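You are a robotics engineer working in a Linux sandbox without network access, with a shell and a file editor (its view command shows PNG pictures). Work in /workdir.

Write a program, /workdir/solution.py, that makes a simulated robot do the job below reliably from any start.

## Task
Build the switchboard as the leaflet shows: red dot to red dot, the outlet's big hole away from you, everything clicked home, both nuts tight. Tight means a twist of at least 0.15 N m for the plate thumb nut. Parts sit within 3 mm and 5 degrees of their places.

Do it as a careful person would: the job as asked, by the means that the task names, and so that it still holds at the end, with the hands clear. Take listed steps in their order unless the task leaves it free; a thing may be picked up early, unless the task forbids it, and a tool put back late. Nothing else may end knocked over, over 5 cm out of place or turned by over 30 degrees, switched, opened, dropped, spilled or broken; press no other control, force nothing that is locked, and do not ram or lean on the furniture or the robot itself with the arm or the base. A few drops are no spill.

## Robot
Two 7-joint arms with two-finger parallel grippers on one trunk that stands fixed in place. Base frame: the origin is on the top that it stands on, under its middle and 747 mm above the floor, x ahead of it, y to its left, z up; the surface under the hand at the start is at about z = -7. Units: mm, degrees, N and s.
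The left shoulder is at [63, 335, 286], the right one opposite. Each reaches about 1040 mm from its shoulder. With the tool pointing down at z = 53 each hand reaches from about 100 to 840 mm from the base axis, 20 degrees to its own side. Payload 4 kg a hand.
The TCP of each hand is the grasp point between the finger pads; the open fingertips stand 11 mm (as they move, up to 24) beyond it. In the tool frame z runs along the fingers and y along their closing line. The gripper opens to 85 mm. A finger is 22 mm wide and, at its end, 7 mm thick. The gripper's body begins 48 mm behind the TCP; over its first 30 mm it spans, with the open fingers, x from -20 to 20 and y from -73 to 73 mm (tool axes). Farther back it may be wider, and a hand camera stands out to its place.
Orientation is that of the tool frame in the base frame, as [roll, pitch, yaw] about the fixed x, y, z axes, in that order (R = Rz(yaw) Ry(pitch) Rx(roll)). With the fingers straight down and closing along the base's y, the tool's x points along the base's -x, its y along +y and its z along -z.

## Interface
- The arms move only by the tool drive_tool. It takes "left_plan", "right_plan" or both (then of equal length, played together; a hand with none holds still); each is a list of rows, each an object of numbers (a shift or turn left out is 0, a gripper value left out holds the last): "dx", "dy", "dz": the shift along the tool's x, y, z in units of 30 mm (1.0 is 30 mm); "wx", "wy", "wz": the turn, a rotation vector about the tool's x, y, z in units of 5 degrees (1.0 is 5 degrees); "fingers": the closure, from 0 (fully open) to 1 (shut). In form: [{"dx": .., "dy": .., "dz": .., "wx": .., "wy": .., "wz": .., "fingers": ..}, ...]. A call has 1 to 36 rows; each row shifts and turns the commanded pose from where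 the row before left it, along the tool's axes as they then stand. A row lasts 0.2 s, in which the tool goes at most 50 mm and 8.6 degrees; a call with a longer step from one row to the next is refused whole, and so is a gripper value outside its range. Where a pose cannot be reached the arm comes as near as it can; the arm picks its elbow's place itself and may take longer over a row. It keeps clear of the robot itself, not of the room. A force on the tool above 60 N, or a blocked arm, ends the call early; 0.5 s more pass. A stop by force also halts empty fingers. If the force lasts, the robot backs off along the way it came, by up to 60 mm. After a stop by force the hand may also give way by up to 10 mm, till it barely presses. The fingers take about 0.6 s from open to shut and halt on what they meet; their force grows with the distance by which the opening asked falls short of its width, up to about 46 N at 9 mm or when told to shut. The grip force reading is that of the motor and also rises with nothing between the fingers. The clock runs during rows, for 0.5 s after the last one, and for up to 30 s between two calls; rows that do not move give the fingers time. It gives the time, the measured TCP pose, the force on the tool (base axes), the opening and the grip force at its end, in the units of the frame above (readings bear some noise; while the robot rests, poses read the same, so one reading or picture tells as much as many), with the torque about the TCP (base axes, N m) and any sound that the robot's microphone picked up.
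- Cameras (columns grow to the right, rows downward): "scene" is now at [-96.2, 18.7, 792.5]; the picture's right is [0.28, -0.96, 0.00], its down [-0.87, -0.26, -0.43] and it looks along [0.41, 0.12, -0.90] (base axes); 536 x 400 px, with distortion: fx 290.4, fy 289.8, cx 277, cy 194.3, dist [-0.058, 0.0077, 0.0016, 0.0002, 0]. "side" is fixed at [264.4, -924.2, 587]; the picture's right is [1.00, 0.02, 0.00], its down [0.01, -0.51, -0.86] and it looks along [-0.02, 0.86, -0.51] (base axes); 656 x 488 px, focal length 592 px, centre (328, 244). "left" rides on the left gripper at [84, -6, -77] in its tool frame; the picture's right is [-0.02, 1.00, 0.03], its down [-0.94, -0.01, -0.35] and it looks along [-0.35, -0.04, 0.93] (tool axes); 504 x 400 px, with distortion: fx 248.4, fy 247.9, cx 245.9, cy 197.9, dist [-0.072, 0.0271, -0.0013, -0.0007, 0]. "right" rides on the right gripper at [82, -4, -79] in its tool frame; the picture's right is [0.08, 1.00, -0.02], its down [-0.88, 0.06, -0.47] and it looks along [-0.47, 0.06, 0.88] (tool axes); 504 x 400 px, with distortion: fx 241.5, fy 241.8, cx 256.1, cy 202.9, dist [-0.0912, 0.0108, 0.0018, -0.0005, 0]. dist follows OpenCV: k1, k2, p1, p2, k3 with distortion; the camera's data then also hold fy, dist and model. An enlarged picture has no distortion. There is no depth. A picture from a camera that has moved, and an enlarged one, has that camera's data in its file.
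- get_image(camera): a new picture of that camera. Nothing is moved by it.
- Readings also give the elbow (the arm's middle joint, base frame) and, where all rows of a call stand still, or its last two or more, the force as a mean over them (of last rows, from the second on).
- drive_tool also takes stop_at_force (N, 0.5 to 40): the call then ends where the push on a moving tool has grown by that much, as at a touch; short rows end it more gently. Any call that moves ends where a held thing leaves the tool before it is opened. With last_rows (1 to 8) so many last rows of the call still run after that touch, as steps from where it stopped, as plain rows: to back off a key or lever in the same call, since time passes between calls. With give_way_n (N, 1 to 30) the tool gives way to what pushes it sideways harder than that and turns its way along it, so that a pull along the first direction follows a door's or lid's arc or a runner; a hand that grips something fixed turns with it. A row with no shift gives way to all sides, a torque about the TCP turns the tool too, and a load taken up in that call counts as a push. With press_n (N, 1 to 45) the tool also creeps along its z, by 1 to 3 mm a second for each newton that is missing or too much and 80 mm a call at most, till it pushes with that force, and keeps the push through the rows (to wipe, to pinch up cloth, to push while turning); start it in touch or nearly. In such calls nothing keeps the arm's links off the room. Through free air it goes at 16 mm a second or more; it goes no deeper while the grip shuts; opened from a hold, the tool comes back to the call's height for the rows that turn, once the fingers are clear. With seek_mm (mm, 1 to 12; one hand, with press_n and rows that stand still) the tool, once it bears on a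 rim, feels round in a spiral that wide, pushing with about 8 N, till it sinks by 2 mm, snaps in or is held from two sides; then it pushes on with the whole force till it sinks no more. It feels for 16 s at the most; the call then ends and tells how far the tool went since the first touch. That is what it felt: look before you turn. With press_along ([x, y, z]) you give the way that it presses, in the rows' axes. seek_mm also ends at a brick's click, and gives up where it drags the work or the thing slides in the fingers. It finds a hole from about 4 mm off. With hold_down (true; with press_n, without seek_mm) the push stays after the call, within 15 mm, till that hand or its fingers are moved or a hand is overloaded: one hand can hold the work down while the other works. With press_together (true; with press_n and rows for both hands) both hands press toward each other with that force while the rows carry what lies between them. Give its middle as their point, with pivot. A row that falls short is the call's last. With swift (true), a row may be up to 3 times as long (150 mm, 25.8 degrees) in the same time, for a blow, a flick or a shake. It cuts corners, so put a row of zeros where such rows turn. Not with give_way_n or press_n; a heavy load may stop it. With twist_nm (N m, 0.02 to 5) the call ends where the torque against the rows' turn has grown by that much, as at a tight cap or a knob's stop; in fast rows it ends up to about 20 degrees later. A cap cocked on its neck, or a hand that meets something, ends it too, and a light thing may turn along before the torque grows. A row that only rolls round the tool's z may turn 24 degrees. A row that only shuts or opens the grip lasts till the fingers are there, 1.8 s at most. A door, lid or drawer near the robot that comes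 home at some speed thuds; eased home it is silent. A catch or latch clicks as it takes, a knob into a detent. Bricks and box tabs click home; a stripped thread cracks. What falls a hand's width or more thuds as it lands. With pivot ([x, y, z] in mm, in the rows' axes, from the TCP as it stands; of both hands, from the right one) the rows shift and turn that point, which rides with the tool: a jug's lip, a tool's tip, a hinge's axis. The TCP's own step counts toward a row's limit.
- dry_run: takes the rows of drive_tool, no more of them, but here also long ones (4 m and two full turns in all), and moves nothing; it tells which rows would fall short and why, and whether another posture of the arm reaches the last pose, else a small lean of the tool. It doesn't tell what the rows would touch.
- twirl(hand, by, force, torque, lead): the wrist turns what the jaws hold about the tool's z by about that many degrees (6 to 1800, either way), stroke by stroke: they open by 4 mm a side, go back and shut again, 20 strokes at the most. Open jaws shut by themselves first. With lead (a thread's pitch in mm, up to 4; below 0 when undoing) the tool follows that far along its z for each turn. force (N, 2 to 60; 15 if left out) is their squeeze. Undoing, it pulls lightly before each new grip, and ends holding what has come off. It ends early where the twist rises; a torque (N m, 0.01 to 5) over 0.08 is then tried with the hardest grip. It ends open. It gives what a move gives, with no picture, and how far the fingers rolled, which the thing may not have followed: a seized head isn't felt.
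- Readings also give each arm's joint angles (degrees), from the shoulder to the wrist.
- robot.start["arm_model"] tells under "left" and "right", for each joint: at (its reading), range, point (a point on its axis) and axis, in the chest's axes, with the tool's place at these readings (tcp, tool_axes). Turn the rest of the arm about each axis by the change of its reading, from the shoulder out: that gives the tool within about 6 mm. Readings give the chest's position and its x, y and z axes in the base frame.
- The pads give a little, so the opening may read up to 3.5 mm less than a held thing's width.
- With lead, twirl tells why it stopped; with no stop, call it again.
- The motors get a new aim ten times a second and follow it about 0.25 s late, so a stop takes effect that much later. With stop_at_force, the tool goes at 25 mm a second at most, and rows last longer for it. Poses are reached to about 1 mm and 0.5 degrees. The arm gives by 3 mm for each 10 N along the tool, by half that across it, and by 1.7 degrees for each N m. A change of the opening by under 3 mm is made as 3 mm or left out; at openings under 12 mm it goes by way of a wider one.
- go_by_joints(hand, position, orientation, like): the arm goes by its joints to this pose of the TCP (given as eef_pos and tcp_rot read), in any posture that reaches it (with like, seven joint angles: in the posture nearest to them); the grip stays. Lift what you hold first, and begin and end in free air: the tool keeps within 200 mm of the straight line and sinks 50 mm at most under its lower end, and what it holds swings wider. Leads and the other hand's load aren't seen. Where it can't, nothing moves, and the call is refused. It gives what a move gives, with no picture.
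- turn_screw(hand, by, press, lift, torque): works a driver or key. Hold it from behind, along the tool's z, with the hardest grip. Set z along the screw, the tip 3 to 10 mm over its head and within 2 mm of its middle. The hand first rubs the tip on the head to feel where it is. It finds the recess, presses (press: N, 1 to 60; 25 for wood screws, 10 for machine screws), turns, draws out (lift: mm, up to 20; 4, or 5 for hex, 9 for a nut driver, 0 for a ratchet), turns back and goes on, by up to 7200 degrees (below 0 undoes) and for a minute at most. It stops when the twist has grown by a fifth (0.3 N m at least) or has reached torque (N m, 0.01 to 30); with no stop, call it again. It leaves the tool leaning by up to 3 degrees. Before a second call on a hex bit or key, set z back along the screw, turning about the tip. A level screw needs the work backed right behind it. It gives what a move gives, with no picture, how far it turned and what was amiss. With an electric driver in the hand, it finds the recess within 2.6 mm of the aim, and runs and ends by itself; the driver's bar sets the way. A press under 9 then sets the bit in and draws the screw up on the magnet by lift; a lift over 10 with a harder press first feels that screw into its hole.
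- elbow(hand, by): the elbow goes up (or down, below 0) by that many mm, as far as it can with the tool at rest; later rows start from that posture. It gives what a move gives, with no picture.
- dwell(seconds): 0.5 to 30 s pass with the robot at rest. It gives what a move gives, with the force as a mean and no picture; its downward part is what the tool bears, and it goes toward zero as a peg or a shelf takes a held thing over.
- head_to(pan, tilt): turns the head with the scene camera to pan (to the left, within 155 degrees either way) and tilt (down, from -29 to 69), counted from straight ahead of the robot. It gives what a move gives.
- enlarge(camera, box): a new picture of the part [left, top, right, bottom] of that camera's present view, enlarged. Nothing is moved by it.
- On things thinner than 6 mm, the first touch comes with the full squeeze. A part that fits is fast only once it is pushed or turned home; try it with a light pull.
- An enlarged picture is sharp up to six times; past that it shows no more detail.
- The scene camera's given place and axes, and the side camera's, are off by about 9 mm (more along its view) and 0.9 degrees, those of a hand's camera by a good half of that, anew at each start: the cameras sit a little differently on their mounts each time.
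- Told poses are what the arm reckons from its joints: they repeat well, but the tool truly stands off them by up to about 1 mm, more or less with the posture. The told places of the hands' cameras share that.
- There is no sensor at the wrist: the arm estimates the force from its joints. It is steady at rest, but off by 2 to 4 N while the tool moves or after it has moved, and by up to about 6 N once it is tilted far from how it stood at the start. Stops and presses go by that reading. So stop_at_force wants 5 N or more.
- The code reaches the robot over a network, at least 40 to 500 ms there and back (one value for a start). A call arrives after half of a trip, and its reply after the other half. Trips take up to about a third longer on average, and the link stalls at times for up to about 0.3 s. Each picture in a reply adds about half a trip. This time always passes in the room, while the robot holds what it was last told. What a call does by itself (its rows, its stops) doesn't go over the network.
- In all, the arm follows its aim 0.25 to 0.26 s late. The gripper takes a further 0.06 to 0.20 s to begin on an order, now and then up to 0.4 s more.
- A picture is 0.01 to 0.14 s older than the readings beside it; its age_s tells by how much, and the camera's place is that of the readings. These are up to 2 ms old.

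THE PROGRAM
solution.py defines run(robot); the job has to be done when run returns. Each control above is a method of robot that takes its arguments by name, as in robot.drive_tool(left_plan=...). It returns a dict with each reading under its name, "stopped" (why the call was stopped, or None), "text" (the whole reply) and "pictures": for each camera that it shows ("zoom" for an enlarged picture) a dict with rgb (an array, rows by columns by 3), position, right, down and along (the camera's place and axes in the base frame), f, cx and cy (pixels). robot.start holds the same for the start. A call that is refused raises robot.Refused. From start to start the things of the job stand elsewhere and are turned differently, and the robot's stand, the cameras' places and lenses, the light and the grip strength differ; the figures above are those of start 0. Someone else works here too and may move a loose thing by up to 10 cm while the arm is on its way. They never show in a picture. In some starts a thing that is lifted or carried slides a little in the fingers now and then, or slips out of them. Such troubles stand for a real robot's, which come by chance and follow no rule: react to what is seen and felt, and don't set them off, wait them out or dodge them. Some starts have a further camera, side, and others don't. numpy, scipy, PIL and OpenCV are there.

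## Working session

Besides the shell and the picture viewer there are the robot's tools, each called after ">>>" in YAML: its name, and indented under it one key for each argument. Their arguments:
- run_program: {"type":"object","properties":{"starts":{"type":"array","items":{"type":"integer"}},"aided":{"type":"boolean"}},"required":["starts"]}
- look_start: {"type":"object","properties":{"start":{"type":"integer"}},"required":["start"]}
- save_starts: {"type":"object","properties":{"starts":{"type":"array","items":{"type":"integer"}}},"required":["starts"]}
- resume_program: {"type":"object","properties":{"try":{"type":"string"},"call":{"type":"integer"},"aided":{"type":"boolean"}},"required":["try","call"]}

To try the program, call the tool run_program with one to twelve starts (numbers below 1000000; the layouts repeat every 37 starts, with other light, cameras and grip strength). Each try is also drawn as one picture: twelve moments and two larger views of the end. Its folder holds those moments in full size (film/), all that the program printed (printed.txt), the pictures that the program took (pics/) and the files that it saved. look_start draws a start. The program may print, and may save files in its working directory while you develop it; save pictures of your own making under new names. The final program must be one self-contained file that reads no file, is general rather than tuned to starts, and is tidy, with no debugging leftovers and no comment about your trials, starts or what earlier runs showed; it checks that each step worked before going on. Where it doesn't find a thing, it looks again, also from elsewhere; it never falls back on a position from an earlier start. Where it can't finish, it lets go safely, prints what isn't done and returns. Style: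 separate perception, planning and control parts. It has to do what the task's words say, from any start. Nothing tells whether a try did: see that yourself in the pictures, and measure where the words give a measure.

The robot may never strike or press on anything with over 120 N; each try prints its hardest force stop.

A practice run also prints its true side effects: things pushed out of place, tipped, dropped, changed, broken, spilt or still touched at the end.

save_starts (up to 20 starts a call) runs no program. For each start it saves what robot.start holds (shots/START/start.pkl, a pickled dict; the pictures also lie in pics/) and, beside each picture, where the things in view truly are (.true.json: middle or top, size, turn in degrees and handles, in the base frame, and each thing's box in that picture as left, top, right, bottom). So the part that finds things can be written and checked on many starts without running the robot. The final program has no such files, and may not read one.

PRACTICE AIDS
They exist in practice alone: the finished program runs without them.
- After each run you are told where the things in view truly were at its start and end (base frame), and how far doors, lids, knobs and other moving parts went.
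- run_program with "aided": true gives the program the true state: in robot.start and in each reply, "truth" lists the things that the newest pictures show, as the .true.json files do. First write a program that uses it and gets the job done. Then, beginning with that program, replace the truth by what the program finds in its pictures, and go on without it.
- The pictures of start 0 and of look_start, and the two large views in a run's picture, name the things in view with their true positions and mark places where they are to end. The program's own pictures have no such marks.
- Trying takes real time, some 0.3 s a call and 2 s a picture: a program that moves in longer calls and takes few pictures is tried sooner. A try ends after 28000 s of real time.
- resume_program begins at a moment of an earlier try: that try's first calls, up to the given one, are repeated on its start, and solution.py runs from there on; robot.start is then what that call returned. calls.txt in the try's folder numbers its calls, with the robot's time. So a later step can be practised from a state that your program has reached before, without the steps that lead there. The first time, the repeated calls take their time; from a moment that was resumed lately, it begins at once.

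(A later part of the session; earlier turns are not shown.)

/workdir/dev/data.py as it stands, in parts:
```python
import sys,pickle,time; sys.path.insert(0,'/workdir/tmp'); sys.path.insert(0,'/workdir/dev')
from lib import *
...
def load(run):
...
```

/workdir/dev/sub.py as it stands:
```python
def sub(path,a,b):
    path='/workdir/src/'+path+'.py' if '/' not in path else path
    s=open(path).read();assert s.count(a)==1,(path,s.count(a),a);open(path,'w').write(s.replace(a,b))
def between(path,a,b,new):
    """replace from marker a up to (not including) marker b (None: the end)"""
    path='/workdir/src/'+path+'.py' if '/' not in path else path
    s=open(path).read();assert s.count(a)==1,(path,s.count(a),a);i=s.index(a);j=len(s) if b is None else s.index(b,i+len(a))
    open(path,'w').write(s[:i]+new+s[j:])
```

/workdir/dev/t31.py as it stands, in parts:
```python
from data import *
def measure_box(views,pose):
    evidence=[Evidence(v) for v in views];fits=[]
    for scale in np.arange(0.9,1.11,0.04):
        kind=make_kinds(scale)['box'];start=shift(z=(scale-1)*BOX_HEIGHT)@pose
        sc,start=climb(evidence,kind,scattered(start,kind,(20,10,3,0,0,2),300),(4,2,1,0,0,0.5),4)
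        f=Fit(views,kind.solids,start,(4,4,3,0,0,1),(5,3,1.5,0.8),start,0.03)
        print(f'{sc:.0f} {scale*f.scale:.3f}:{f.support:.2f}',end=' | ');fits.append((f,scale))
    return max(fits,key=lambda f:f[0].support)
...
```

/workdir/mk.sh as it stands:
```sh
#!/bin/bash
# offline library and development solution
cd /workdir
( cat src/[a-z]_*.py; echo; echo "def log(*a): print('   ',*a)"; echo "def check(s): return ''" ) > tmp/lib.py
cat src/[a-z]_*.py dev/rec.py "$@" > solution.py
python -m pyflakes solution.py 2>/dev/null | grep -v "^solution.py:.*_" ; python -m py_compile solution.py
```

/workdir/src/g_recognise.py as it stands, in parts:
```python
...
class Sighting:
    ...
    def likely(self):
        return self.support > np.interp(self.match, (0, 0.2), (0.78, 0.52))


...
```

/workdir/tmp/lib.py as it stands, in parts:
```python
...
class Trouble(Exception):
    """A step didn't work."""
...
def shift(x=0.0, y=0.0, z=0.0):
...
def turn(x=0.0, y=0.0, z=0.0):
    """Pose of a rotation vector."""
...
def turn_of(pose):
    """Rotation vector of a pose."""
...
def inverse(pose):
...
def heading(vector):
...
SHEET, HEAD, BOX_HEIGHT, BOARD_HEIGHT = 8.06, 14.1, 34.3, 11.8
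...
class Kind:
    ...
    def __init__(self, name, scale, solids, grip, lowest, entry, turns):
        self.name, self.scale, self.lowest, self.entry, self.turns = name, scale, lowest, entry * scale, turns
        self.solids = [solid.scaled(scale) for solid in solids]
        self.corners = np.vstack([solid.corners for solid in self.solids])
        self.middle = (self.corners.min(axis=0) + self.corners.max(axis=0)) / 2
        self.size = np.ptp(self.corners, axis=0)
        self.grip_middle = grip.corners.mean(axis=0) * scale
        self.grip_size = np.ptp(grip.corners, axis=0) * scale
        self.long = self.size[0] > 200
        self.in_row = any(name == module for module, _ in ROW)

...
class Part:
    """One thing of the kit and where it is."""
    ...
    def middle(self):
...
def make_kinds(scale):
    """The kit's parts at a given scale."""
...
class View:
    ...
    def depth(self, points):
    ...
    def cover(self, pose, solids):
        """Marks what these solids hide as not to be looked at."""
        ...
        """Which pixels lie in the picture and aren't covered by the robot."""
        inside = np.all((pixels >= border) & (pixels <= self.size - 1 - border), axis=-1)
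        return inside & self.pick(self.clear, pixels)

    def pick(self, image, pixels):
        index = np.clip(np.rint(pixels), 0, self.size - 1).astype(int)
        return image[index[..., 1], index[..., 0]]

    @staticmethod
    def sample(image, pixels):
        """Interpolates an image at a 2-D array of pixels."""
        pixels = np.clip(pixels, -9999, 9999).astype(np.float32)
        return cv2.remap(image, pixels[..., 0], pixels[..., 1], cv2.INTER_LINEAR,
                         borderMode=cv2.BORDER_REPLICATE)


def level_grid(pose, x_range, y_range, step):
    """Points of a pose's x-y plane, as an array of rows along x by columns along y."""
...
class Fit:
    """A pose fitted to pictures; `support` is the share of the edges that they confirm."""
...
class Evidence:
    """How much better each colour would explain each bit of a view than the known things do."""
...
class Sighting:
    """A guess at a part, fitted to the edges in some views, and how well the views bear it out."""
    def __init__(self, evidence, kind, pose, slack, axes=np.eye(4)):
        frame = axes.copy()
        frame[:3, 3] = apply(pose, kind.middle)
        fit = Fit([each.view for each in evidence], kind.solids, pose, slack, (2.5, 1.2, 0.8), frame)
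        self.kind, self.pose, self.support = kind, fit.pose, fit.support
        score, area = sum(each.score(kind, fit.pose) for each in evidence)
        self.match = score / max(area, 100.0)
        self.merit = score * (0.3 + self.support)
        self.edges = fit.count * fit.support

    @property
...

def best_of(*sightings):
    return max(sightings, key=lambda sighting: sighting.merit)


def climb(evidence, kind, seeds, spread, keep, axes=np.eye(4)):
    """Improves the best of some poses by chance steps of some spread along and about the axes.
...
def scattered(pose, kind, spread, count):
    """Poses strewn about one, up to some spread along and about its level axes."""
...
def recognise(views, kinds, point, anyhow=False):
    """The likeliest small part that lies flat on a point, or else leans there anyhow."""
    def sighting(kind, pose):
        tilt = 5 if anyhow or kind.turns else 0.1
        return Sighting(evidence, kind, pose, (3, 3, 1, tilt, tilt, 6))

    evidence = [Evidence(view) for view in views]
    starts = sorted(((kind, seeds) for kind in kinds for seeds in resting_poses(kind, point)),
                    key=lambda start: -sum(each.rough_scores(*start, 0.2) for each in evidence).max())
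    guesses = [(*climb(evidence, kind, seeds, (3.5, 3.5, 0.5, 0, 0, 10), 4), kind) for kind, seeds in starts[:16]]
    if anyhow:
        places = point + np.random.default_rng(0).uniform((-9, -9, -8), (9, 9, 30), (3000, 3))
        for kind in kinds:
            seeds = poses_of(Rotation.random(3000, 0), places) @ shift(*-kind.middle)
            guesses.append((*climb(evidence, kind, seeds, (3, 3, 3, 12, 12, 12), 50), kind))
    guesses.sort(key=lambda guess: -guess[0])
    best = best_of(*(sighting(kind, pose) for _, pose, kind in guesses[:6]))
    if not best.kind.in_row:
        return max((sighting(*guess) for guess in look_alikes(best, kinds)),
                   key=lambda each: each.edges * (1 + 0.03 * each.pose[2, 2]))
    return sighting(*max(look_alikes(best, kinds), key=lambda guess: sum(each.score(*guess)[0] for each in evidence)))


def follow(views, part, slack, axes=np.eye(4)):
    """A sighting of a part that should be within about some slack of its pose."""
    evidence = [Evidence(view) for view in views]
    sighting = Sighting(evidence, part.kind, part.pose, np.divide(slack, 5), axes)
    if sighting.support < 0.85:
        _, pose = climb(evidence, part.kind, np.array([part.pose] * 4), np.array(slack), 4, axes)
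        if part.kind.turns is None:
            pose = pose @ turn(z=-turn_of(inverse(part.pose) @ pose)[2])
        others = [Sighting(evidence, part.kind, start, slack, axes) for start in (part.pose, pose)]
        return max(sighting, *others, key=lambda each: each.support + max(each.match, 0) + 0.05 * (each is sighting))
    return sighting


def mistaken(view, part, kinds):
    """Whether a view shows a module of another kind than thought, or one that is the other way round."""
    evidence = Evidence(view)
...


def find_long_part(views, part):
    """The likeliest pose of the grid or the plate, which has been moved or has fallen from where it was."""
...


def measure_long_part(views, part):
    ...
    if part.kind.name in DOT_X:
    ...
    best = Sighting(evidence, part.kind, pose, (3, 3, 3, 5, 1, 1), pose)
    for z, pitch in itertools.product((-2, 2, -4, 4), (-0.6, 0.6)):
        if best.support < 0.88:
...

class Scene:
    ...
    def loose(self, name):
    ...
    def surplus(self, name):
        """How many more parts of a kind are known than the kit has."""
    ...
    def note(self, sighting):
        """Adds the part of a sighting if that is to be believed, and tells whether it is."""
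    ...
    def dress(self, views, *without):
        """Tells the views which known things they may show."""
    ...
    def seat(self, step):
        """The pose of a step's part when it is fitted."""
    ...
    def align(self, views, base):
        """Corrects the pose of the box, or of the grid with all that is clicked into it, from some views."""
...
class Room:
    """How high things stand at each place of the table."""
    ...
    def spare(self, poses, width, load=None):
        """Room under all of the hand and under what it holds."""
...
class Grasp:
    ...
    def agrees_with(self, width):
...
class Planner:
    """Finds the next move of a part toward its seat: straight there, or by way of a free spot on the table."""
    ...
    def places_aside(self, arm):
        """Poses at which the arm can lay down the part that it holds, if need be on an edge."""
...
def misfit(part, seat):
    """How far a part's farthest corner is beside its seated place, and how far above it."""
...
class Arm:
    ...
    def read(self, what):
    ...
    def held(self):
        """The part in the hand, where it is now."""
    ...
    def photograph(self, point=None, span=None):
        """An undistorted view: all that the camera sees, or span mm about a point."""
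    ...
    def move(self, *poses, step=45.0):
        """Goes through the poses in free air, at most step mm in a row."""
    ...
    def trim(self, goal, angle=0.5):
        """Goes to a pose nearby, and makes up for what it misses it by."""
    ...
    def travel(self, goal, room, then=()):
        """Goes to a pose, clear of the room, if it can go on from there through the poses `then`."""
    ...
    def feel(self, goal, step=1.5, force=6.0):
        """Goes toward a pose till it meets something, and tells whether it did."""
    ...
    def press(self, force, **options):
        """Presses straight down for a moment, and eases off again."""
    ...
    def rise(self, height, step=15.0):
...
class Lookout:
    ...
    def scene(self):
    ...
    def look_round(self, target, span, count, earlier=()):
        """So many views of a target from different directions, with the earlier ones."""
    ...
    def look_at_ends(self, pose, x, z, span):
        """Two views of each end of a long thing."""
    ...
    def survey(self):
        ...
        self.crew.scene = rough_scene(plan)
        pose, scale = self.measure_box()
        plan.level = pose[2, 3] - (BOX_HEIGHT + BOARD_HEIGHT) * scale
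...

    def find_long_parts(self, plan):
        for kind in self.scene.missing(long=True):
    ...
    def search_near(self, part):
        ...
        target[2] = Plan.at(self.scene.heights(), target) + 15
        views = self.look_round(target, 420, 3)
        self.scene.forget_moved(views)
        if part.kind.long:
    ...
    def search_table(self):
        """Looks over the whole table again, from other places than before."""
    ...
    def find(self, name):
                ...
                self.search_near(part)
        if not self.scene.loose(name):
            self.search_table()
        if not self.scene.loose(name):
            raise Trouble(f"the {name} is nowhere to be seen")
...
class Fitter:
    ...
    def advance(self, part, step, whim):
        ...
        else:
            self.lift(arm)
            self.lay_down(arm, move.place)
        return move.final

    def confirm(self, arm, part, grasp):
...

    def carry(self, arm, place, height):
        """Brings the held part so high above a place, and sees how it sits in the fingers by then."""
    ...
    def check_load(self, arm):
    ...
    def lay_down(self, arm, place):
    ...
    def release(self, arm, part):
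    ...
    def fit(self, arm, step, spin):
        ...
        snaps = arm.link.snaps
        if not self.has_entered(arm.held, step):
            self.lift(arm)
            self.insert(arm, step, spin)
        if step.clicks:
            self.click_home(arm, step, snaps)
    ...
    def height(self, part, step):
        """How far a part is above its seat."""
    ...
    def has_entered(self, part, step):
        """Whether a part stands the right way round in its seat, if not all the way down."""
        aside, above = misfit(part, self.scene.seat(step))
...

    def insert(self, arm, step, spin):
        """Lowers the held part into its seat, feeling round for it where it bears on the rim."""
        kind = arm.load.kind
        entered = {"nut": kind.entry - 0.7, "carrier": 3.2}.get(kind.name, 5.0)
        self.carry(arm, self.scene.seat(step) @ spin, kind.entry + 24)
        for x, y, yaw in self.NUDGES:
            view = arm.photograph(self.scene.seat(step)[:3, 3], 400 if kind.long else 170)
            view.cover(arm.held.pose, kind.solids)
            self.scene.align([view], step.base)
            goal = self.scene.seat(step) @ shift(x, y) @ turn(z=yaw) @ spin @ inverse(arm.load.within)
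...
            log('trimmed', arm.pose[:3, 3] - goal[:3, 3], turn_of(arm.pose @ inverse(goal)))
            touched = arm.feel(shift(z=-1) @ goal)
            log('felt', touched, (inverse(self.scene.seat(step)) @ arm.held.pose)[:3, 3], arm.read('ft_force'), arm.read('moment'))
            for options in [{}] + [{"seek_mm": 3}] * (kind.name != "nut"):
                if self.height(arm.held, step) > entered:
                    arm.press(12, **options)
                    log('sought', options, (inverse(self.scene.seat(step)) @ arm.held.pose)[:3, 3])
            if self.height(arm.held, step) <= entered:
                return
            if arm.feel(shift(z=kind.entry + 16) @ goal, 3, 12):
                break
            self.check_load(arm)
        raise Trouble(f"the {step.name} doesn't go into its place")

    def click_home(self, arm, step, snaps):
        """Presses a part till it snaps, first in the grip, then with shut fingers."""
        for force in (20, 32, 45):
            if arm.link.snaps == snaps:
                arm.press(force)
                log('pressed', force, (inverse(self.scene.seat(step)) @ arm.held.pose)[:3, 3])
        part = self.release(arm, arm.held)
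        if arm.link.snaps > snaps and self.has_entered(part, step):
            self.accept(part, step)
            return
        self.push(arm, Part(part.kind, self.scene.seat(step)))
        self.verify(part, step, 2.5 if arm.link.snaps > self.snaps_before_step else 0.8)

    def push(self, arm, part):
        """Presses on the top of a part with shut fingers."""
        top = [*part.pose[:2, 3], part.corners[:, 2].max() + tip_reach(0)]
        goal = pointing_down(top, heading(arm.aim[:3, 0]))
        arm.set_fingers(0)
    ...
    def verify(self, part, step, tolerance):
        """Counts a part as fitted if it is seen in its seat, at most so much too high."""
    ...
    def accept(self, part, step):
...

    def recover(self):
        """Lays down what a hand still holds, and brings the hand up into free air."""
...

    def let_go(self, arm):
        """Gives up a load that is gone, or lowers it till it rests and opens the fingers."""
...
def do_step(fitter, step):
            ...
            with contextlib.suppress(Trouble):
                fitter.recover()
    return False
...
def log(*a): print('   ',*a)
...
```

```bash
cd /workdir && cat > /tmp/ed.py <<'EOF'
import sys; sys.path.insert(0,'/workdir/dev')
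from sub import *
sub('g_recognise','''def find_long_part(''','''def measure_box(views, pose):
    """The support, the box's pose and the kit's scale, from close views of the box's ends."""
    evidence, found = [Evidence(view) for view in views], []
    for scale in np.arange(0.9, 1.12, 0.03):
        kind = make_kinds(scale)["box"]
        seeds = scattered(shift(z=(scale - 1) * BOX_HEIGHT) @ pose, kind, (20, 10, 3, 0, 0, 2), 300)
        _, start = climb(evidence, kind, seeds, (4, 2, 1, 0, 0, 0.5), 4)
        fit = Fit(views, kind.solids, start, (4, 4, 3, 0, 0, 1), (5, 3, 1.5, 0.8), start, 0.03)
        found.append((fit.support, fit.pose, scale * fit.scale))
    return max(found, key=lambda each: each[0])


def find_long_part(''')
between('q_look','    def measure_box','    def find_long_parts','''    def find_box(self):
        """The box's pose and the kit's scale."""
        views = []
        for x in (165, 150, 180):
            views += self.look_at_ends(self.scene.box.pose, x, 26, 170)
            support, pose, scale = measure_box(views, self.scene.box.pose)
            log('box', pose[:3, 3], round(heading(pose[:3, 0]), 2), round(scale, 4), round(support, 2))
            if support > 0.88 - len(views) / 50:
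                return pose, scale
        raise Trouble("the box wasn't found")

''')
sub('q_look','self.measure_box()','self.find_box()')
sub('g_recognise','''def mistaken(''','''def follow_down(views, part, depth):
    """The best sighting of a part that may have sunk straight down by up to some depth."""
    return max((follow(views, Part(part.kind, shift(z=-z) @ part.pose), (3, 3, 4, 5, 5, 5))
                for z in np.linspace(0, depth, int(depth / 8) + 2)), key=lambda each: each.support + max(each.match, 0))


def mistaken(''')
sub('q_look','''        views = self.look_round(target, 420, 3)
''','''        if not part.kind.long:
            views = self.scene.dress(self.look_round(target, 110, 2))
            sighting = follow_down(views, part, np.clip(part.middle[2] - target[2] + 15, 0, 60))
            if sighting.support > 0.8 and self.scene.note(sighting):
                return
        views = self.look_round(target, 420, 3)
''')
sub('q_look','''        if not self.scene.loose(name):
            self.search_table()
''','''        if self.scene.surplus(name) < 0:
            self.search_table()
''')
sub('b_solid','''        self.in_row = any(''','''        self.entered = 5.0 if self.long else self.entry - (0.7 if name == "nut" else 2.0)
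        self.in_row = any(''')
between('r_handle','    @staticmethod\n    def lift(arm)','    def carry','''    @staticmethod
    def lift(arm):
        """Lifts the held part clear, unless it is stuck, and tells whether it came."""
        if arm.feel(shift(z=10) @ arm.aim, 3, 12):
            return False
        arm.rise(15)
        return True

''')
sub('r_handle','''        else:
            self.lift(arm)
            self.lay_down(arm, move.place)
''','''        elif self.lift(arm):
            self.lay_down(arm, move.place)
        else:
            raise Trouble(f"the {step.name} is stuck")
''')
sub('r_handle','''        if not self.has_entered(arm.held, step):
            self.lift(arm)
            self.insert(arm, step, spin)
''','''        if (step.name == "nut" or not self.has_entered(arm.held, step)) and self.lift(arm):
            self.insert(arm, step, spin)
        elif misfit(arm.held, self.scene.seat(step))[0] > 5:
            raise Trouble(f"the {step.name} is stuck")
''')
sub('r_handle','return aside < 4 and above < min(part.kind.entry - 2.2, 5)','return aside < 4 and above < part.kind.entered')
between('r_handle','        entered = {"nut"','    def push(','''        self.carry(arm, self.scene.seat(step) @ spin, kind.entry + 24)
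        for x, y, yaw in self.NUDGES:
            view = arm.photograph(self.scene.seat(step)[:3, 3], 400 if kind.long else 170)
            view.cover(arm.held.pose, kind.solids)
            self.scene.align([view], step.base)
            goal = self.scene.seat(step) @ shift(x, y) @ turn(z=yaw) @ spin @ inverse(arm.load.within)
            if arm.feel(shift(z=kind.entry + 4) @ goal, 4, 10):
                raise Trouble(f"something is in the way of the {step.name}")
            arm.trim(shift(z=kind.entry + 3) @ goal, 0.25 if kind.long else 0.5)
            log('trimmed', arm.pose[:3, 3] - goal[:3, 3], turn_of(arm.pose @ inverse(goal)))
            touched = arm.feel(shift(z=-1) @ goal)
            log('felt', touched, (inverse(self.scene.seat(step)) @ arm.held.pose)[:3, 3], arm.read('ft_force'), arm.read('moment'))
            for options in [{}] + [{"seek_mm": 3}] * (kind.name != "nut"):
                if self.height(arm.held, step) > kind.entered:
                    arm.press(12, **options)
                    log('sought', options, (inverse(self.scene.seat(step)) @ arm.held.pose)[:3, 3])
            if self.height(arm.held, step) <= kind.entered:
                return
            if arm.feel(shift(z=kind.entry + 16) @ goal, 3, 12):
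                break
            self.check_load(arm)
        raise Trouble(f"the {step.name} doesn't go into its place")

    def click_home(self, arm, step, snaps):
        """Presses a part till it snaps, first in the grip, then with shut fingers."""
        for force in (22, 34, 45):
            if arm.link.snaps == snaps:
                arm.press(force)
                log('pressed', force, (inverse(self.scene.seat(step)) @ arm.held.pose)[:3, 3])
        part = arm.held
        if arm.link.snaps > snaps and self.height(part, step) < 4:
            self.accept(part, step)
        self.release(arm, part)
        if not part.fitted:
            self.push(arm, Part(part.kind, self.scene.seat(step)))
            self.verify(part, step, 2.5 if arm.link.snaps > self.snaps_before_step else 0.8)

''')
between('r_handle','    def recover(','    def let_go','''    def recover(self, step):
        """Lays down what the working hand still holds, and brings the hand up into free air."""
        arm = self.crew.working or self.crew.arms[0]
        if arm.load and arm.load.agrees_with(arm.width):
            with contextlib.suppress(Trouble):
                self.put_aside(arm, step)
        if arm.load:
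            self.let_go(arm)
        arm.aim = arm.pose
        lack = max(30 - Room(self.scene).spare(arm.aim, arm.width), self.scene.level + 100 - arm.aim[2, 3])
        arm.rise(np.clip(lack, 0, 100))

    def put_aside(self, arm, step):
        """Lays the held part on a free spot, or leaves it where it is if it sits in its seat or is stuck."""
        low = Room(self.scene).spare(arm.pose, arm.width, arm.load) < 3
        if self.has_entered(arm.held, step) or (low and not self.lift(arm)):
            self.release(arm, arm.held)
            return
        for place in Planner(self.crew, arm.held, self.scene.seat(step)).places_aside(arm):
            goal = place @ inverse(arm.load.within)
            if arm.travel(shift(z=20) @ goal, Room(self.scene), then=[goal]):
                self.lay_down(arm, place)
                return

''')
sub('s_job','fitter.recover()','fitter.recover(step)')
EOF
python /tmp/ed.py && ./mk.sh && export OMP_NUM_THREADS=1 OPENBLAS_NUM_THREADS=1 && (python dev/t21.py 2 3 8 > tmp/a.txt 2>&1 & python dev/t21.py 9 14 >tmp/b.txt 2>&1; wait; cat tmp/a.txt tmp/b.txt | cut -c1-420)
```

```text
   grid m 0.80 s 0.93 [ 0.25 -0.25  0.14] -0.2 1.6 2
   plate m 0.51 s 0.96 [ 0.29 -0.57 -0.39] -179.7 1.3 1
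2 out3:0.85 reg6:0.85 swi4:0.85 swi3:0.85 swi4:0.85 swi3:0.85 fus3:0.84 bel1:0.84 swi2:0.84 ind6:0.83 car1:0.81 cap3:0.74 nut3:0.71 nut3:0.66 XX[807 204]:0.51 XX[792 145]:0.43 XX[391 -82]:0.39 XX[847 520]:0.39 gri4:0.36 XX[757 566]:0.33 XX[761 100]:0.33 XX[826 267]:0.33 XX[806  91]:0.27 XX[702 566]:0.27 MISSED [] 15 3 292
   grid m 0.81 s 0.95 [0.09 0.35 0.08] 0.2 0.2 0
   plate m 0.45 s 0.69 [-0.36  2.17  2.08] -179.5 2.6 1
3 reg3:0.85 swi4:0.85 swi4:0.85 out2:0.85 swi5:0.85 swi2:0.85 swi3:0.84 fus5:0.84 ind5:0.83 bel7:0.83 car2:0.81 cap2:0.74 nut5:0.66 nut5:0.63 XX[798   9]:0.49 XX[436 314]:0.45 XX[839 365]:0.44 XX[440 375]:0.41 XX[453 462]:0.41 XX[ 750 -512]:0.4 XX[ 756 -455]:0.39 XX[790 -46]:0.39 XX[430 237]:0.38 XX[737 -71]:0.38 MISSED [] 16 3 298
   grid m 0.80 s 0.97 [ 0.01  0.33 -0.36] -0.0 0.2 0
   plate m 0.51 s 0.91 [ 0.11 -0.66 -0.9 ] -179.8 0.2 0
8 reg3:0.85 swi3:0.85 swi3:0.85 swi5:0.85 swi2:0.85 swi3:0.84 out10:0.83 fus3:0.83 bel3:0.83 ind4:0.83 car3:0.82 cap3:0.77 nut4:0.68 XX[ 213 -890]:0.53 nut4:0.45 XX[834  28]:0.42 XX[ 266 -211]:0.42 XX[ 244 -927]:0.36 XX[ 258 -112]:0.35 XX[844 -26]:0.33 XX[448 122]:0.33 XX[ 271 -262]:0.28 XX[ 282 -346]:0.25 XX[-43  55]:0.25 MISSED [] 14 3 300
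   grid m 0.83 s 0.93 [-0.41 -0.33 -0.68] -0.4 0.0 0
   plate m 0.50 s 0.84 [-0.94 -0.92 -0.85] 179.8 0.3 0
9 out3:0.85 reg6:0.85 swi5:0.84 swi3:0.84 swi2:0.84 swi2:0.84 fus4:0.84 ind4:0.83 swi6:0.83 bel1:0.82 car4:0.71 cap3:0.71 nut3:0.68 nut5:0.65 XX[787   6]:0.51 XX[457 380]:0.45 XX[786 -56]:0.41 gri8:0.41 XX[438 208]:0.4 XX[453 320]:0.39 XX[801  58]:0.39 XX[865 588]:0.32 XX[ 782 -108]:0.29 XX[211 -19]:0.28 MISSED [] 15 3 295
   grid m 0.82 s 0.86 [ 0.68 -0.29 -0.55] -0.2 0.2 0
   plate m 0.50 s 0.96 [-1.01 -0.02 -0.28] 179.8 11.2 11
14 swi1:0.85 swi3:0.85 swi1:0.85 reg15:0.85 out7:0.84 bel3:0.84 swi4:0.84 fus4:0.84 swi3:0.84 ind3:0.8 car2:0.78 cap5:0.75 nut3:0.72 nut4:0.68 XX[752 122]:0.45 XX[172 -33]:0.37 XX[-14 184]:0.36 XX[416 344]:0.35 XX[760  69]:0.34 XX[ 170 -110]:0.34 XX[173  27]:0.34 XX[ 756 -139]:0.33 XX[357 343]:0.33 XX[175  84]:0.32 MISSED [] 15 3 298
```

```bash
cd /workdir && cat > /tmp/ed.py <<'EOF'
import sys; sys.path.insert(0,'/workdir/dev')
from sub import *
sub('g_recognise','''        self.edges = fit.count * fit.support
''','''        self.quality = self.support + max(self.match, 0)
        self.edges = fit.count * fit.support
''')
sub('g_recognise','each.support + max(each.match, 0) + 0.05','each.quality + 0.05')
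sub('g_recognise','key=lambda each: each.support + max(each.match, 0))','key=lambda each: each.quality)')
between('g_recognise','    for z, pitch in itertools',None,'''    for step in np.random.default_rng(0).uniform(-1, 1, (16, 6)) * (2, 3, 4, 4, 0.7, 0.5):
        if best.support < 0.88:
            other = Sighting(evidence, part.kind, best.pose @ shift(*step[:3]) @ turn(*step[3:]), (3, 3, 3, 5, 1, 1), pose)
            best = max(best, other, key=lambda each: each.quality)
    return best
''')
sub('g_recognise','''def best_of(*sightings):
    return max(sightings, key=lambda sighting: sighting.merit)


''','')
sub('g_recognise','best = best_of(*(sighting(kind, pose) for _, pose, kind in guesses[:6]))','best = max((sighting(kind, pose) for _, pose, kind in guesses[:6]), key=lambda each: each.merit)')
EOF
python /tmp/ed.py && ./mk.sh && export OMP_NUM_THREADS=1 OPENBLAS_NUM_THREADS=1 && (python dev/t21.py 2 3 8 > tmp/a.txt 2>&1 & python dev/t21.py 9 14 >tmp/b.txt 2>&1; wait; cat tmp/a.txt tmp/b.txt | grep "^  ");  (python dev/t16.py 2 3 8 > tmp/a.txt & python dev/t16.py 9 14 >tmp/b.txt; wait); cat tmp/a.txt tmp/b.txt | awk '{a=substr($0,1,10);b=substr($0,12,10); if(a!=b) print}'
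```

```text
   grid m 0.80 s 0.93 [ 0.25 -0.25  0.14] -0.2 1.6 2
   plate m 0.51 s 0.96 [ 0.29 -0.57 -0.39] -179.7 1.3 1
   grid m 0.81 s 0.95 [0.09 0.35 0.08] 0.2 0.2 0
   plate m 0.45 s 0.69 [-0.43  2.23  1.86] -179.5 2.6 1
   grid m 0.80 s 0.97 [ 0.01  0.33 -0.36] -0.0 0.2 0
   plate m 0.51 s 0.91 [ 0.11 -0.66 -0.9 ] -179.8 0.2 0
   grid m 0.83 s 0.93 [-0.41 -0.33 -0.68] -0.4 0.0 0
   plate m 0.50 s 0.84 [-0.95 -0.92 -0.87] 179.8 0.3 0
   grid m 0.81 s 0.85 [ 0.68 -0.32 -0.53] -0.2 0.2 0
   plate m 0.50 s 0.96 [-1.01 -0.02 -0.28] 179.8 11.2 11
start 2 1.021680216802168
switch     -          m 0.52 s 0.07 1.2s  91
nut        -          m 0.75 s 0.12 1.3s  0
nut        -          m -0.17 s 0.01 1.2s  90
switch     -          m 0.51 s 0.36 1.2s  6
switch     -          m 0.18 s 0.02 1.2s  90
nut        -          m 0.39 s 0.02 1.2s  90
start 3 1.051490514905149
nut        -          m 0.33 s 0.10 1.3s  90
regulator  -          m 0.50 s 0.26 1.3s  87
regulator  -          m 0.42 s 0.18 1.3s  90
switch     -          m 0.61 s 0.27 1.2s  90
start 8 1.070460704607046
regulator  -          m 0.41 s 0.11 1.2s  89
nut        -          m -0.11 s 0.00 1.2s  90
switch     -          m 0.71 s 0.26 1.2s  4
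nut        -          m 0.13 s 0.05 1.2s  90
start 9 0.940379403794038
regulator  -          m 0.63 s 0.10 1.2s  86
switch     -          m 0.56 s 0.26 1.2s  87
switch     -          m 0.59 s 0.18 1.2s  89
switch     -          m 0.49 s 0.12 1.1s  1
start 14 1.002710027100271
fuse       -          m 0.03 s 0.15 1.2s  90
regulator  -          m 0.67 s 0.50 1.2s  90
```

```bash
cd /workdir && sed -i 's/(0, 0.2), (0.78, 0.52))/(0, 0.2), (0.78, 0.58))/' src/g_recognise.py && ./mk.sh && cat > dev/l.sh <<'EOF'
#!/bin/bash
# short log of a run
grep -v " mv \| odd \| posture \| still \| note .* T \[\|stopped in row.*changed by as much\| confirm .* s \(0.[89]\|1\)\| grip \|trimmed\| laid False\| ADVANCE \|NOFOLLOW\|heard: snap\| load .* s \(0.[89]\|1\)\| align .* 0\.[789][0-9]* [0-9]*$" /workdir/runs/$1/out.txt | sed 's/array//g;s/\[ */[/g;s/  */ /g' | cut -c1-${2:-150}
EOF
chmod +x dev/l.sh
```

```text
(no output)
```

>>> run_program:
  starts: [2,9,3,8]
  aided: true

```text
start 2: the program ran to its end; ended at 2097 s after 1094 calls; force stops 0; side effects: none; picture: runs/022_start2/film.png
truly, at the start (base frame, mm): module grid middle [416.0, -18.0, 3.0], turned -108.0 degrees; face plate middle [443.0, 481.0, 6.0], turned 102.0 degrees; fuse module middle [254.0, -238.0, 3.0], turned -31.0 degrees; indicator module middle [401.0, 795.0, 3.0], turned 76.0 degrees; outlet module middle [135.0, 509.0, 7.0], turned -88.0 degrees; switch module middle [298.0, -114.0, 3.0], turned 161.0 degrees; switch module middle [332.0, 544.0, 3.0], turned -25.0 degrees; switch module middle [180.0, 378.0, 3.0], turned -159.0 degrees; switch module middle [119.0, 639.0, 3.0], turned 153.0 degrees; switch module middle [288.0, 631.0, 3.0], turned 157.0 degrees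; bell push module middle [307.0, -33.0, 3.0], turned 52.0 degrees; fan regulator module middle [124.0, 24.0, 13.0], turned -141.0 degrees; fuse carrier middle [140.0, -239.0, -1.0], turned -108.0 degrees; regulator cap middle [170.0, 149.0, 0.0], turned 102.0 degrees; plate thumb nut middle [202.0, -56.0, 0.0], turned -73.0 degrees; plate thumb nut middle [133.0, 284.0, 0.0], turned -40.0 degrees
truly, at the end (base frame, mm): module grid middle [296.0, 266.0, 43.0], turned -96.0 degrees; face plate middle [297.0, 266.0, 51.0], turned -96.0 degrees; fuse module middle [311.0, 398.0, 49.0], turned 84.0 degrees; indicator module middle [308.0, 374.0, 48.0], turned 84.0 degrees; outlet module middle [304.0, 338.0, 46.0], turned -96.0 degrees; switch module middle [292.0, 230.0, 49.0], turned -95.0 degrees; switch module middle [301.0, 302.0, 49.0], turned -96.0 degrees; switch module middle [295.0, 254.0, 49.0], turned -96.0 degrees; switch module middle [290.0, 206.0, 49.0], turned -96.0 degrees; switch module middle [298.0, 278.0, 49.0], turned -96.0 degrees; bell push module middle [288.0, 181.0, 49.0], turned -96.0 degrees; fan regulator module middle [284.0, 145.0, 52.0], turned -96.0 degrees; fuse carrier middle [311.0, 398.0, 73.0], turned 84.0 degrees; regulator cap middle [284.0, 145.0, 70.0], turned 82.0 degrees; plate thumb nut middle [277.0, 93.0, 64.0], turned -57.0 degrees; plate thumb nut middle [315.0, 437.0, 64.0], turned -90.0 degrees
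The switchboard is built.

start 9: the program ran to its end; ended at 2877 s after 1214 calls; force stops 0; side effects: none; picture: runs/022_start9/film.png
truly, at the start (base frame, mm): module grid middle [449.0, 275.0, 7.0], turned -95.0 degrees; face plate middle [492.0, -286.0, -3.0], turned 90.0 degrees; fuse module middle [196.0, 37.0, 4.0], turned 154.0 degrees; indicator module middle [100.0, 19.0, 4.0], turned -52.0 degrees; outlet module middle [303.0, 323.0, 7.0], turned 37.0 degrees; switch module middle [180.0, -385.0, 4.0], turned -137.0 degrees; switch module middle [217.0, 227.0, 4.0], turned 106.0 degrees; switch module middle [393.0, 359.0, 4.0], turned 24.0 degrees; switch module middle [373.0, 598.0, 4.0], turned -9.0 degrees; switch module middle [58.0, -148.0, 4.0], turned 120.0 degrees; bell push module middle [198.0, 438.0, 4.0], turned 104.0 degrees; fan regulator module middle [250.0, -151.0, 12.0], turned 123.0 degrees; fuse carrier middle [452.0, 32.0, 0.0], turned -117.0 degrees; regulator cap middle [300.0, 497.0, 0.0], turned -59.0 degrees; plate thumb nut middle [146.0, -89.0, 0.0], turned 160.0 degrees; plate thumb nut middle [139.0, 197.0, 0.0], turned 84.0 degrees
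truly, at the end (base frame, mm): module grid middle [283.0, 85.0, 40.0], turned -97.0 degrees; face plate middle [283.0, 85.0, 48.0], turned 83.0 degrees; fuse module middle [298.0, 207.0, 45.0], turned 83.0 degrees; indicator module middle [295.0, 185.0, 45.0], turned 83.0 degrees; outlet module middle [291.0, 152.0, 43.0], turned -97.0 degrees; switch module middle [280.0, 52.0, 45.0], turned -97.0 degrees; switch module middle [288.0, 118.0, 45.0], turned -97.0 degrees; switch module middle [285.0, 96.0, 45.0], turned -97.0 degrees; switch module middle [277.0, 30.0, 45.0], turned -97.0 degrees; switch module middle [282.0, 74.0, 45.0], turned -97.0 degrees; bell push module middle [274.0, 8.0, 45.0], turned -97.0 degrees; fan regulator module middle [270.0, -26.0, 48.0], turned 83.0 degrees; fuse carrier middle [298.0, 207.0, 68.0], turned -97.0 degrees; regulator cap middle [270.0, -26.0, 65.0], turned 121.0 degrees; plate thumb nut middle [264.0, -72.0, 59.0], turned 122.0 degrees; plate thumb nut middle [302.0, 244.0, 59.0], turned 80.0 degrees
The switchboard is built.

start 3: the program ran to its end; ended at 1753 s after 1136 calls; force stops 0; side effects: none; picture: runs/022_start3/film.png
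truly, at the start (base frame, mm): module grid middle [440.0, 345.0, 9.0], turned -95.0 degrees; face plate middle [400.0, -112.0, 7.0], turned 86.0 degrees; fuse module middle [268.0, -120.0, 7.0], turned -86.0 degrees; indicator module middle [520.0, 391.0, 7.0], turned -64.0 degrees; outlet module middle [150.0, -281.0, 11.0], turned -134.0 degrees; switch module middle [170.0, 138.0, 7.0], turned -105.0 degrees; switch module middle [265.0, 491.0, 7.0], turned 138.0 degrees; switch module middle [311.0, 614.0, 7.0], turned -115.0 degrees; switch module middle [290.0, 427.0, 7.0], turned 101.0 degrees; switch module middle [159.0, 410.0, 7.0], turned 73.0 degrees; bell push module middle [386.0, -344.0, 7.0], turned 147.0 degrees; fan regulator module middle [158.0, 550.0, 17.0], turned 166.0 degrees; fuse carrier middle [106.0, 186.0, 3.0], turned 23.0 degrees; regulator cap middle [144.0, -137.0, 4.0], turned -77.0 degrees; plate thumb nut middle [95.0, 44.0, 4.0], turned -167.0 degrees; plate thumb nut middle [269.0, -258.0, 4.0], turned 138.0 degrees
truly, at the end (base frame, mm): module grid middle [292.0, 168.0, 48.0], turned -97.0 degrees; face plate middle [400.0, -112.0, 7.0], turned 86.0 degrees; fuse module middle [308.0, 304.0, 54.0], turned -97.0 degrees; indicator module middle [306.0, 279.0, 53.0], turned -97.0 degrees; outlet module middle [301.0, 242.0, 51.0], turned -97.0 degrees; switch module middle [297.0, 205.0, 54.0], turned -97.0 degrees; switch module middle [291.0, 156.0, 54.0], turned -97.0 degrees; switch module middle [288.0, 131.0, 54.0], turned -97.0 degrees; switch module middle [294.0, 180.0, 54.0], turned -97.0 degrees; switch module middle [285.0, 106.0, 54.0], turned -97.0 degrees; bell push module middle [282.0, 81.0, 54.0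], turned -97.0 degrees; fan regulator module middle [278.0, 44.0, 57.0], turned 83.0 degrees; fuse carrier middle [106.0, 186.0, 3.0], turned 23.0 degrees; regulator cap middle [144.0, -137.0, 4.0], turned -77.0 degrees; plate thumb nut middle [95.0, 44.0, 4.0], turned -167.0 degrees; plate thumb nut middle [269.0, -258.0, 4.0], turned 138.0 degrees
DEV CAP

start 8: the program ran to its end; ended at 2299 s after 1068 calls; force stops 0; side effects: none; picture: runs/022_start8/film.png
truly, at the start (base frame, mm): module grid middle [480.0, 34.0, 6.0], turned 104.0 degrees; face plate middle [513.0, -456.0, 6.0], turned 106.0 degrees; fuse module middle [375.0, -555.0, 4.0], turned 120.0 degrees; indicator module middle [363.0, -727.0, 4.0], turned 86.0 degrees; outlet module middle [235.0, -225.0, 7.0], turned 179.0 degrees; switch module middle [226.0, 22.0, 4.0], turned 71.0 degrees; switch module middle [196.0, -328.0, 4.0], turned -24.0 degrees; switch module middle [24.0, 143.0, 4.0], turned 33.0 degrees; switch module middle [363.0, 21.0, 4.0], turned 114.0 degrees; switch module middle [220.0, 226.0, 4.0], turned 14.0 degrees; bell push module middle [281.0, 95.0, 4.0], turned 169.0 degrees; fan regulator module middle [93.0, -9.0, 13.0], turned 10.0 degrees; fuse carrier middle [567.0, -395.0, -1.0], turned 160.0 degrees; regulator cap middle [371.0, -485.0, 0.0], turned 42.0 degrees; plate thumb nut middle [123.0, -391.0, 0.0], turned -44.0 degrees; plate thumb nut middle [143.0, -233.0, 0.0], turned 133.0 degrees
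truly, at the end (base frame, mm): module grid middle [338.0, -228.0, 45.0], turned -83.0 degrees; face plate middle [338.0, -227.0, 54.0], turned -83.0 degrees; fuse module middle [322.0, -89.0, 51.0], turned 97.0 degrees; indicator module middle [325.0, -114.0, 50.0], turned -83.0 degrees; outlet module middle [329.0, -152.0, 49.0], turned -83.0 degrees; switch module middle [336.0, -215.0, 51.0], turned -83.0 degrees; switch module middle [334.0, -190.0, 51.0], turned -83.0 degrees; switch module middle [345.0, -291.0, 51.0], turned -83.0 degrees; switch module middle [339.0, -240.0, 51.0], turned -84.0 degrees; switch module middle [342.0, -265.0, 51.0], turned -83.0 degrees; bell push module middle [348.0, -316.0, 51.0], turned -83.0 degrees; fan regulator module middle [352.0, -354.0, 54.0], turned -83.0 degrees; fuse carrier middle [322.0, -89.0, 77.0], turned -84.0 degrees; regulator cap middle [352.0, -354.0, 73.0], turned 16.0 degrees; plate thumb nut middle [358.0, -408.0, 67.0], turned -175.0 degrees; plate thumb nut middle [318.0, -47.0, 67.0], turned 102.0 degrees
The switchboard is built.
```

```bash
cd /workdir && dev/l.sh 022_start3 | grep -v " move \| felt \|pressed\|ACCEPT" | head -50; grep -A14 "ADVANCE plate" runs/022_start3/out.txt | grep -v " mv \| odd \| still " | head -50 | cut -c1-170
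```

```text
[236 c133] calib (([1.5, -0.4, -2.4]), ([-0.8, -0.2, -0.3]), ([-5, -7, 2, -1, -1, -1, 0])) (([1.2, 5.9, 2.9]), ([0.1, 0.2, 0.5]), ([-15, 8, -16, -4, 2
[268 c148] box [291.4 168.6 43.8] -96.74 1.0509 0.95
[543 c332] verify grid 2.8 1.2 0.6 m 0.74 s 0.96 T [0.5 -0.1 0.1] tilt 0
[891 c525] laid True [0.5 0.1 0.8] [-1.8 -0.4 -2.5]
[982 c581] laid True [-0.8 -0. 0.6] [-0.2 -1.2 -2.5]
[1110 c657] laid True [0.2 0. 0.3] [1.5 -1.9 -1.3]
[1330 c794] PRINT Trying again: the plate is nowhere to be seen.
[1388 c842] PRINT Trying again: the plate is nowhere to be seen.
[1448 c891] PRINT Trying again: the plate is nowhere to be seen.
[1509 c940] PRINT Trying again: the plate is nowhere to be seen.
[1570 c989] PRINT Trying again: the plate is nowhere to be seen.
[1630 c1038] PRINT Trying again: the plate is nowhere to be seen.
[1692 c1087] PRINT Trying again: the plate is nowhere to be seen.
[1753 c1136] PRINT Trying again: the plate is nowhere to be seen.
[1753 c1137] PRINT DEV CAP
[1753 c1137] END rss 243 cpu 143
```

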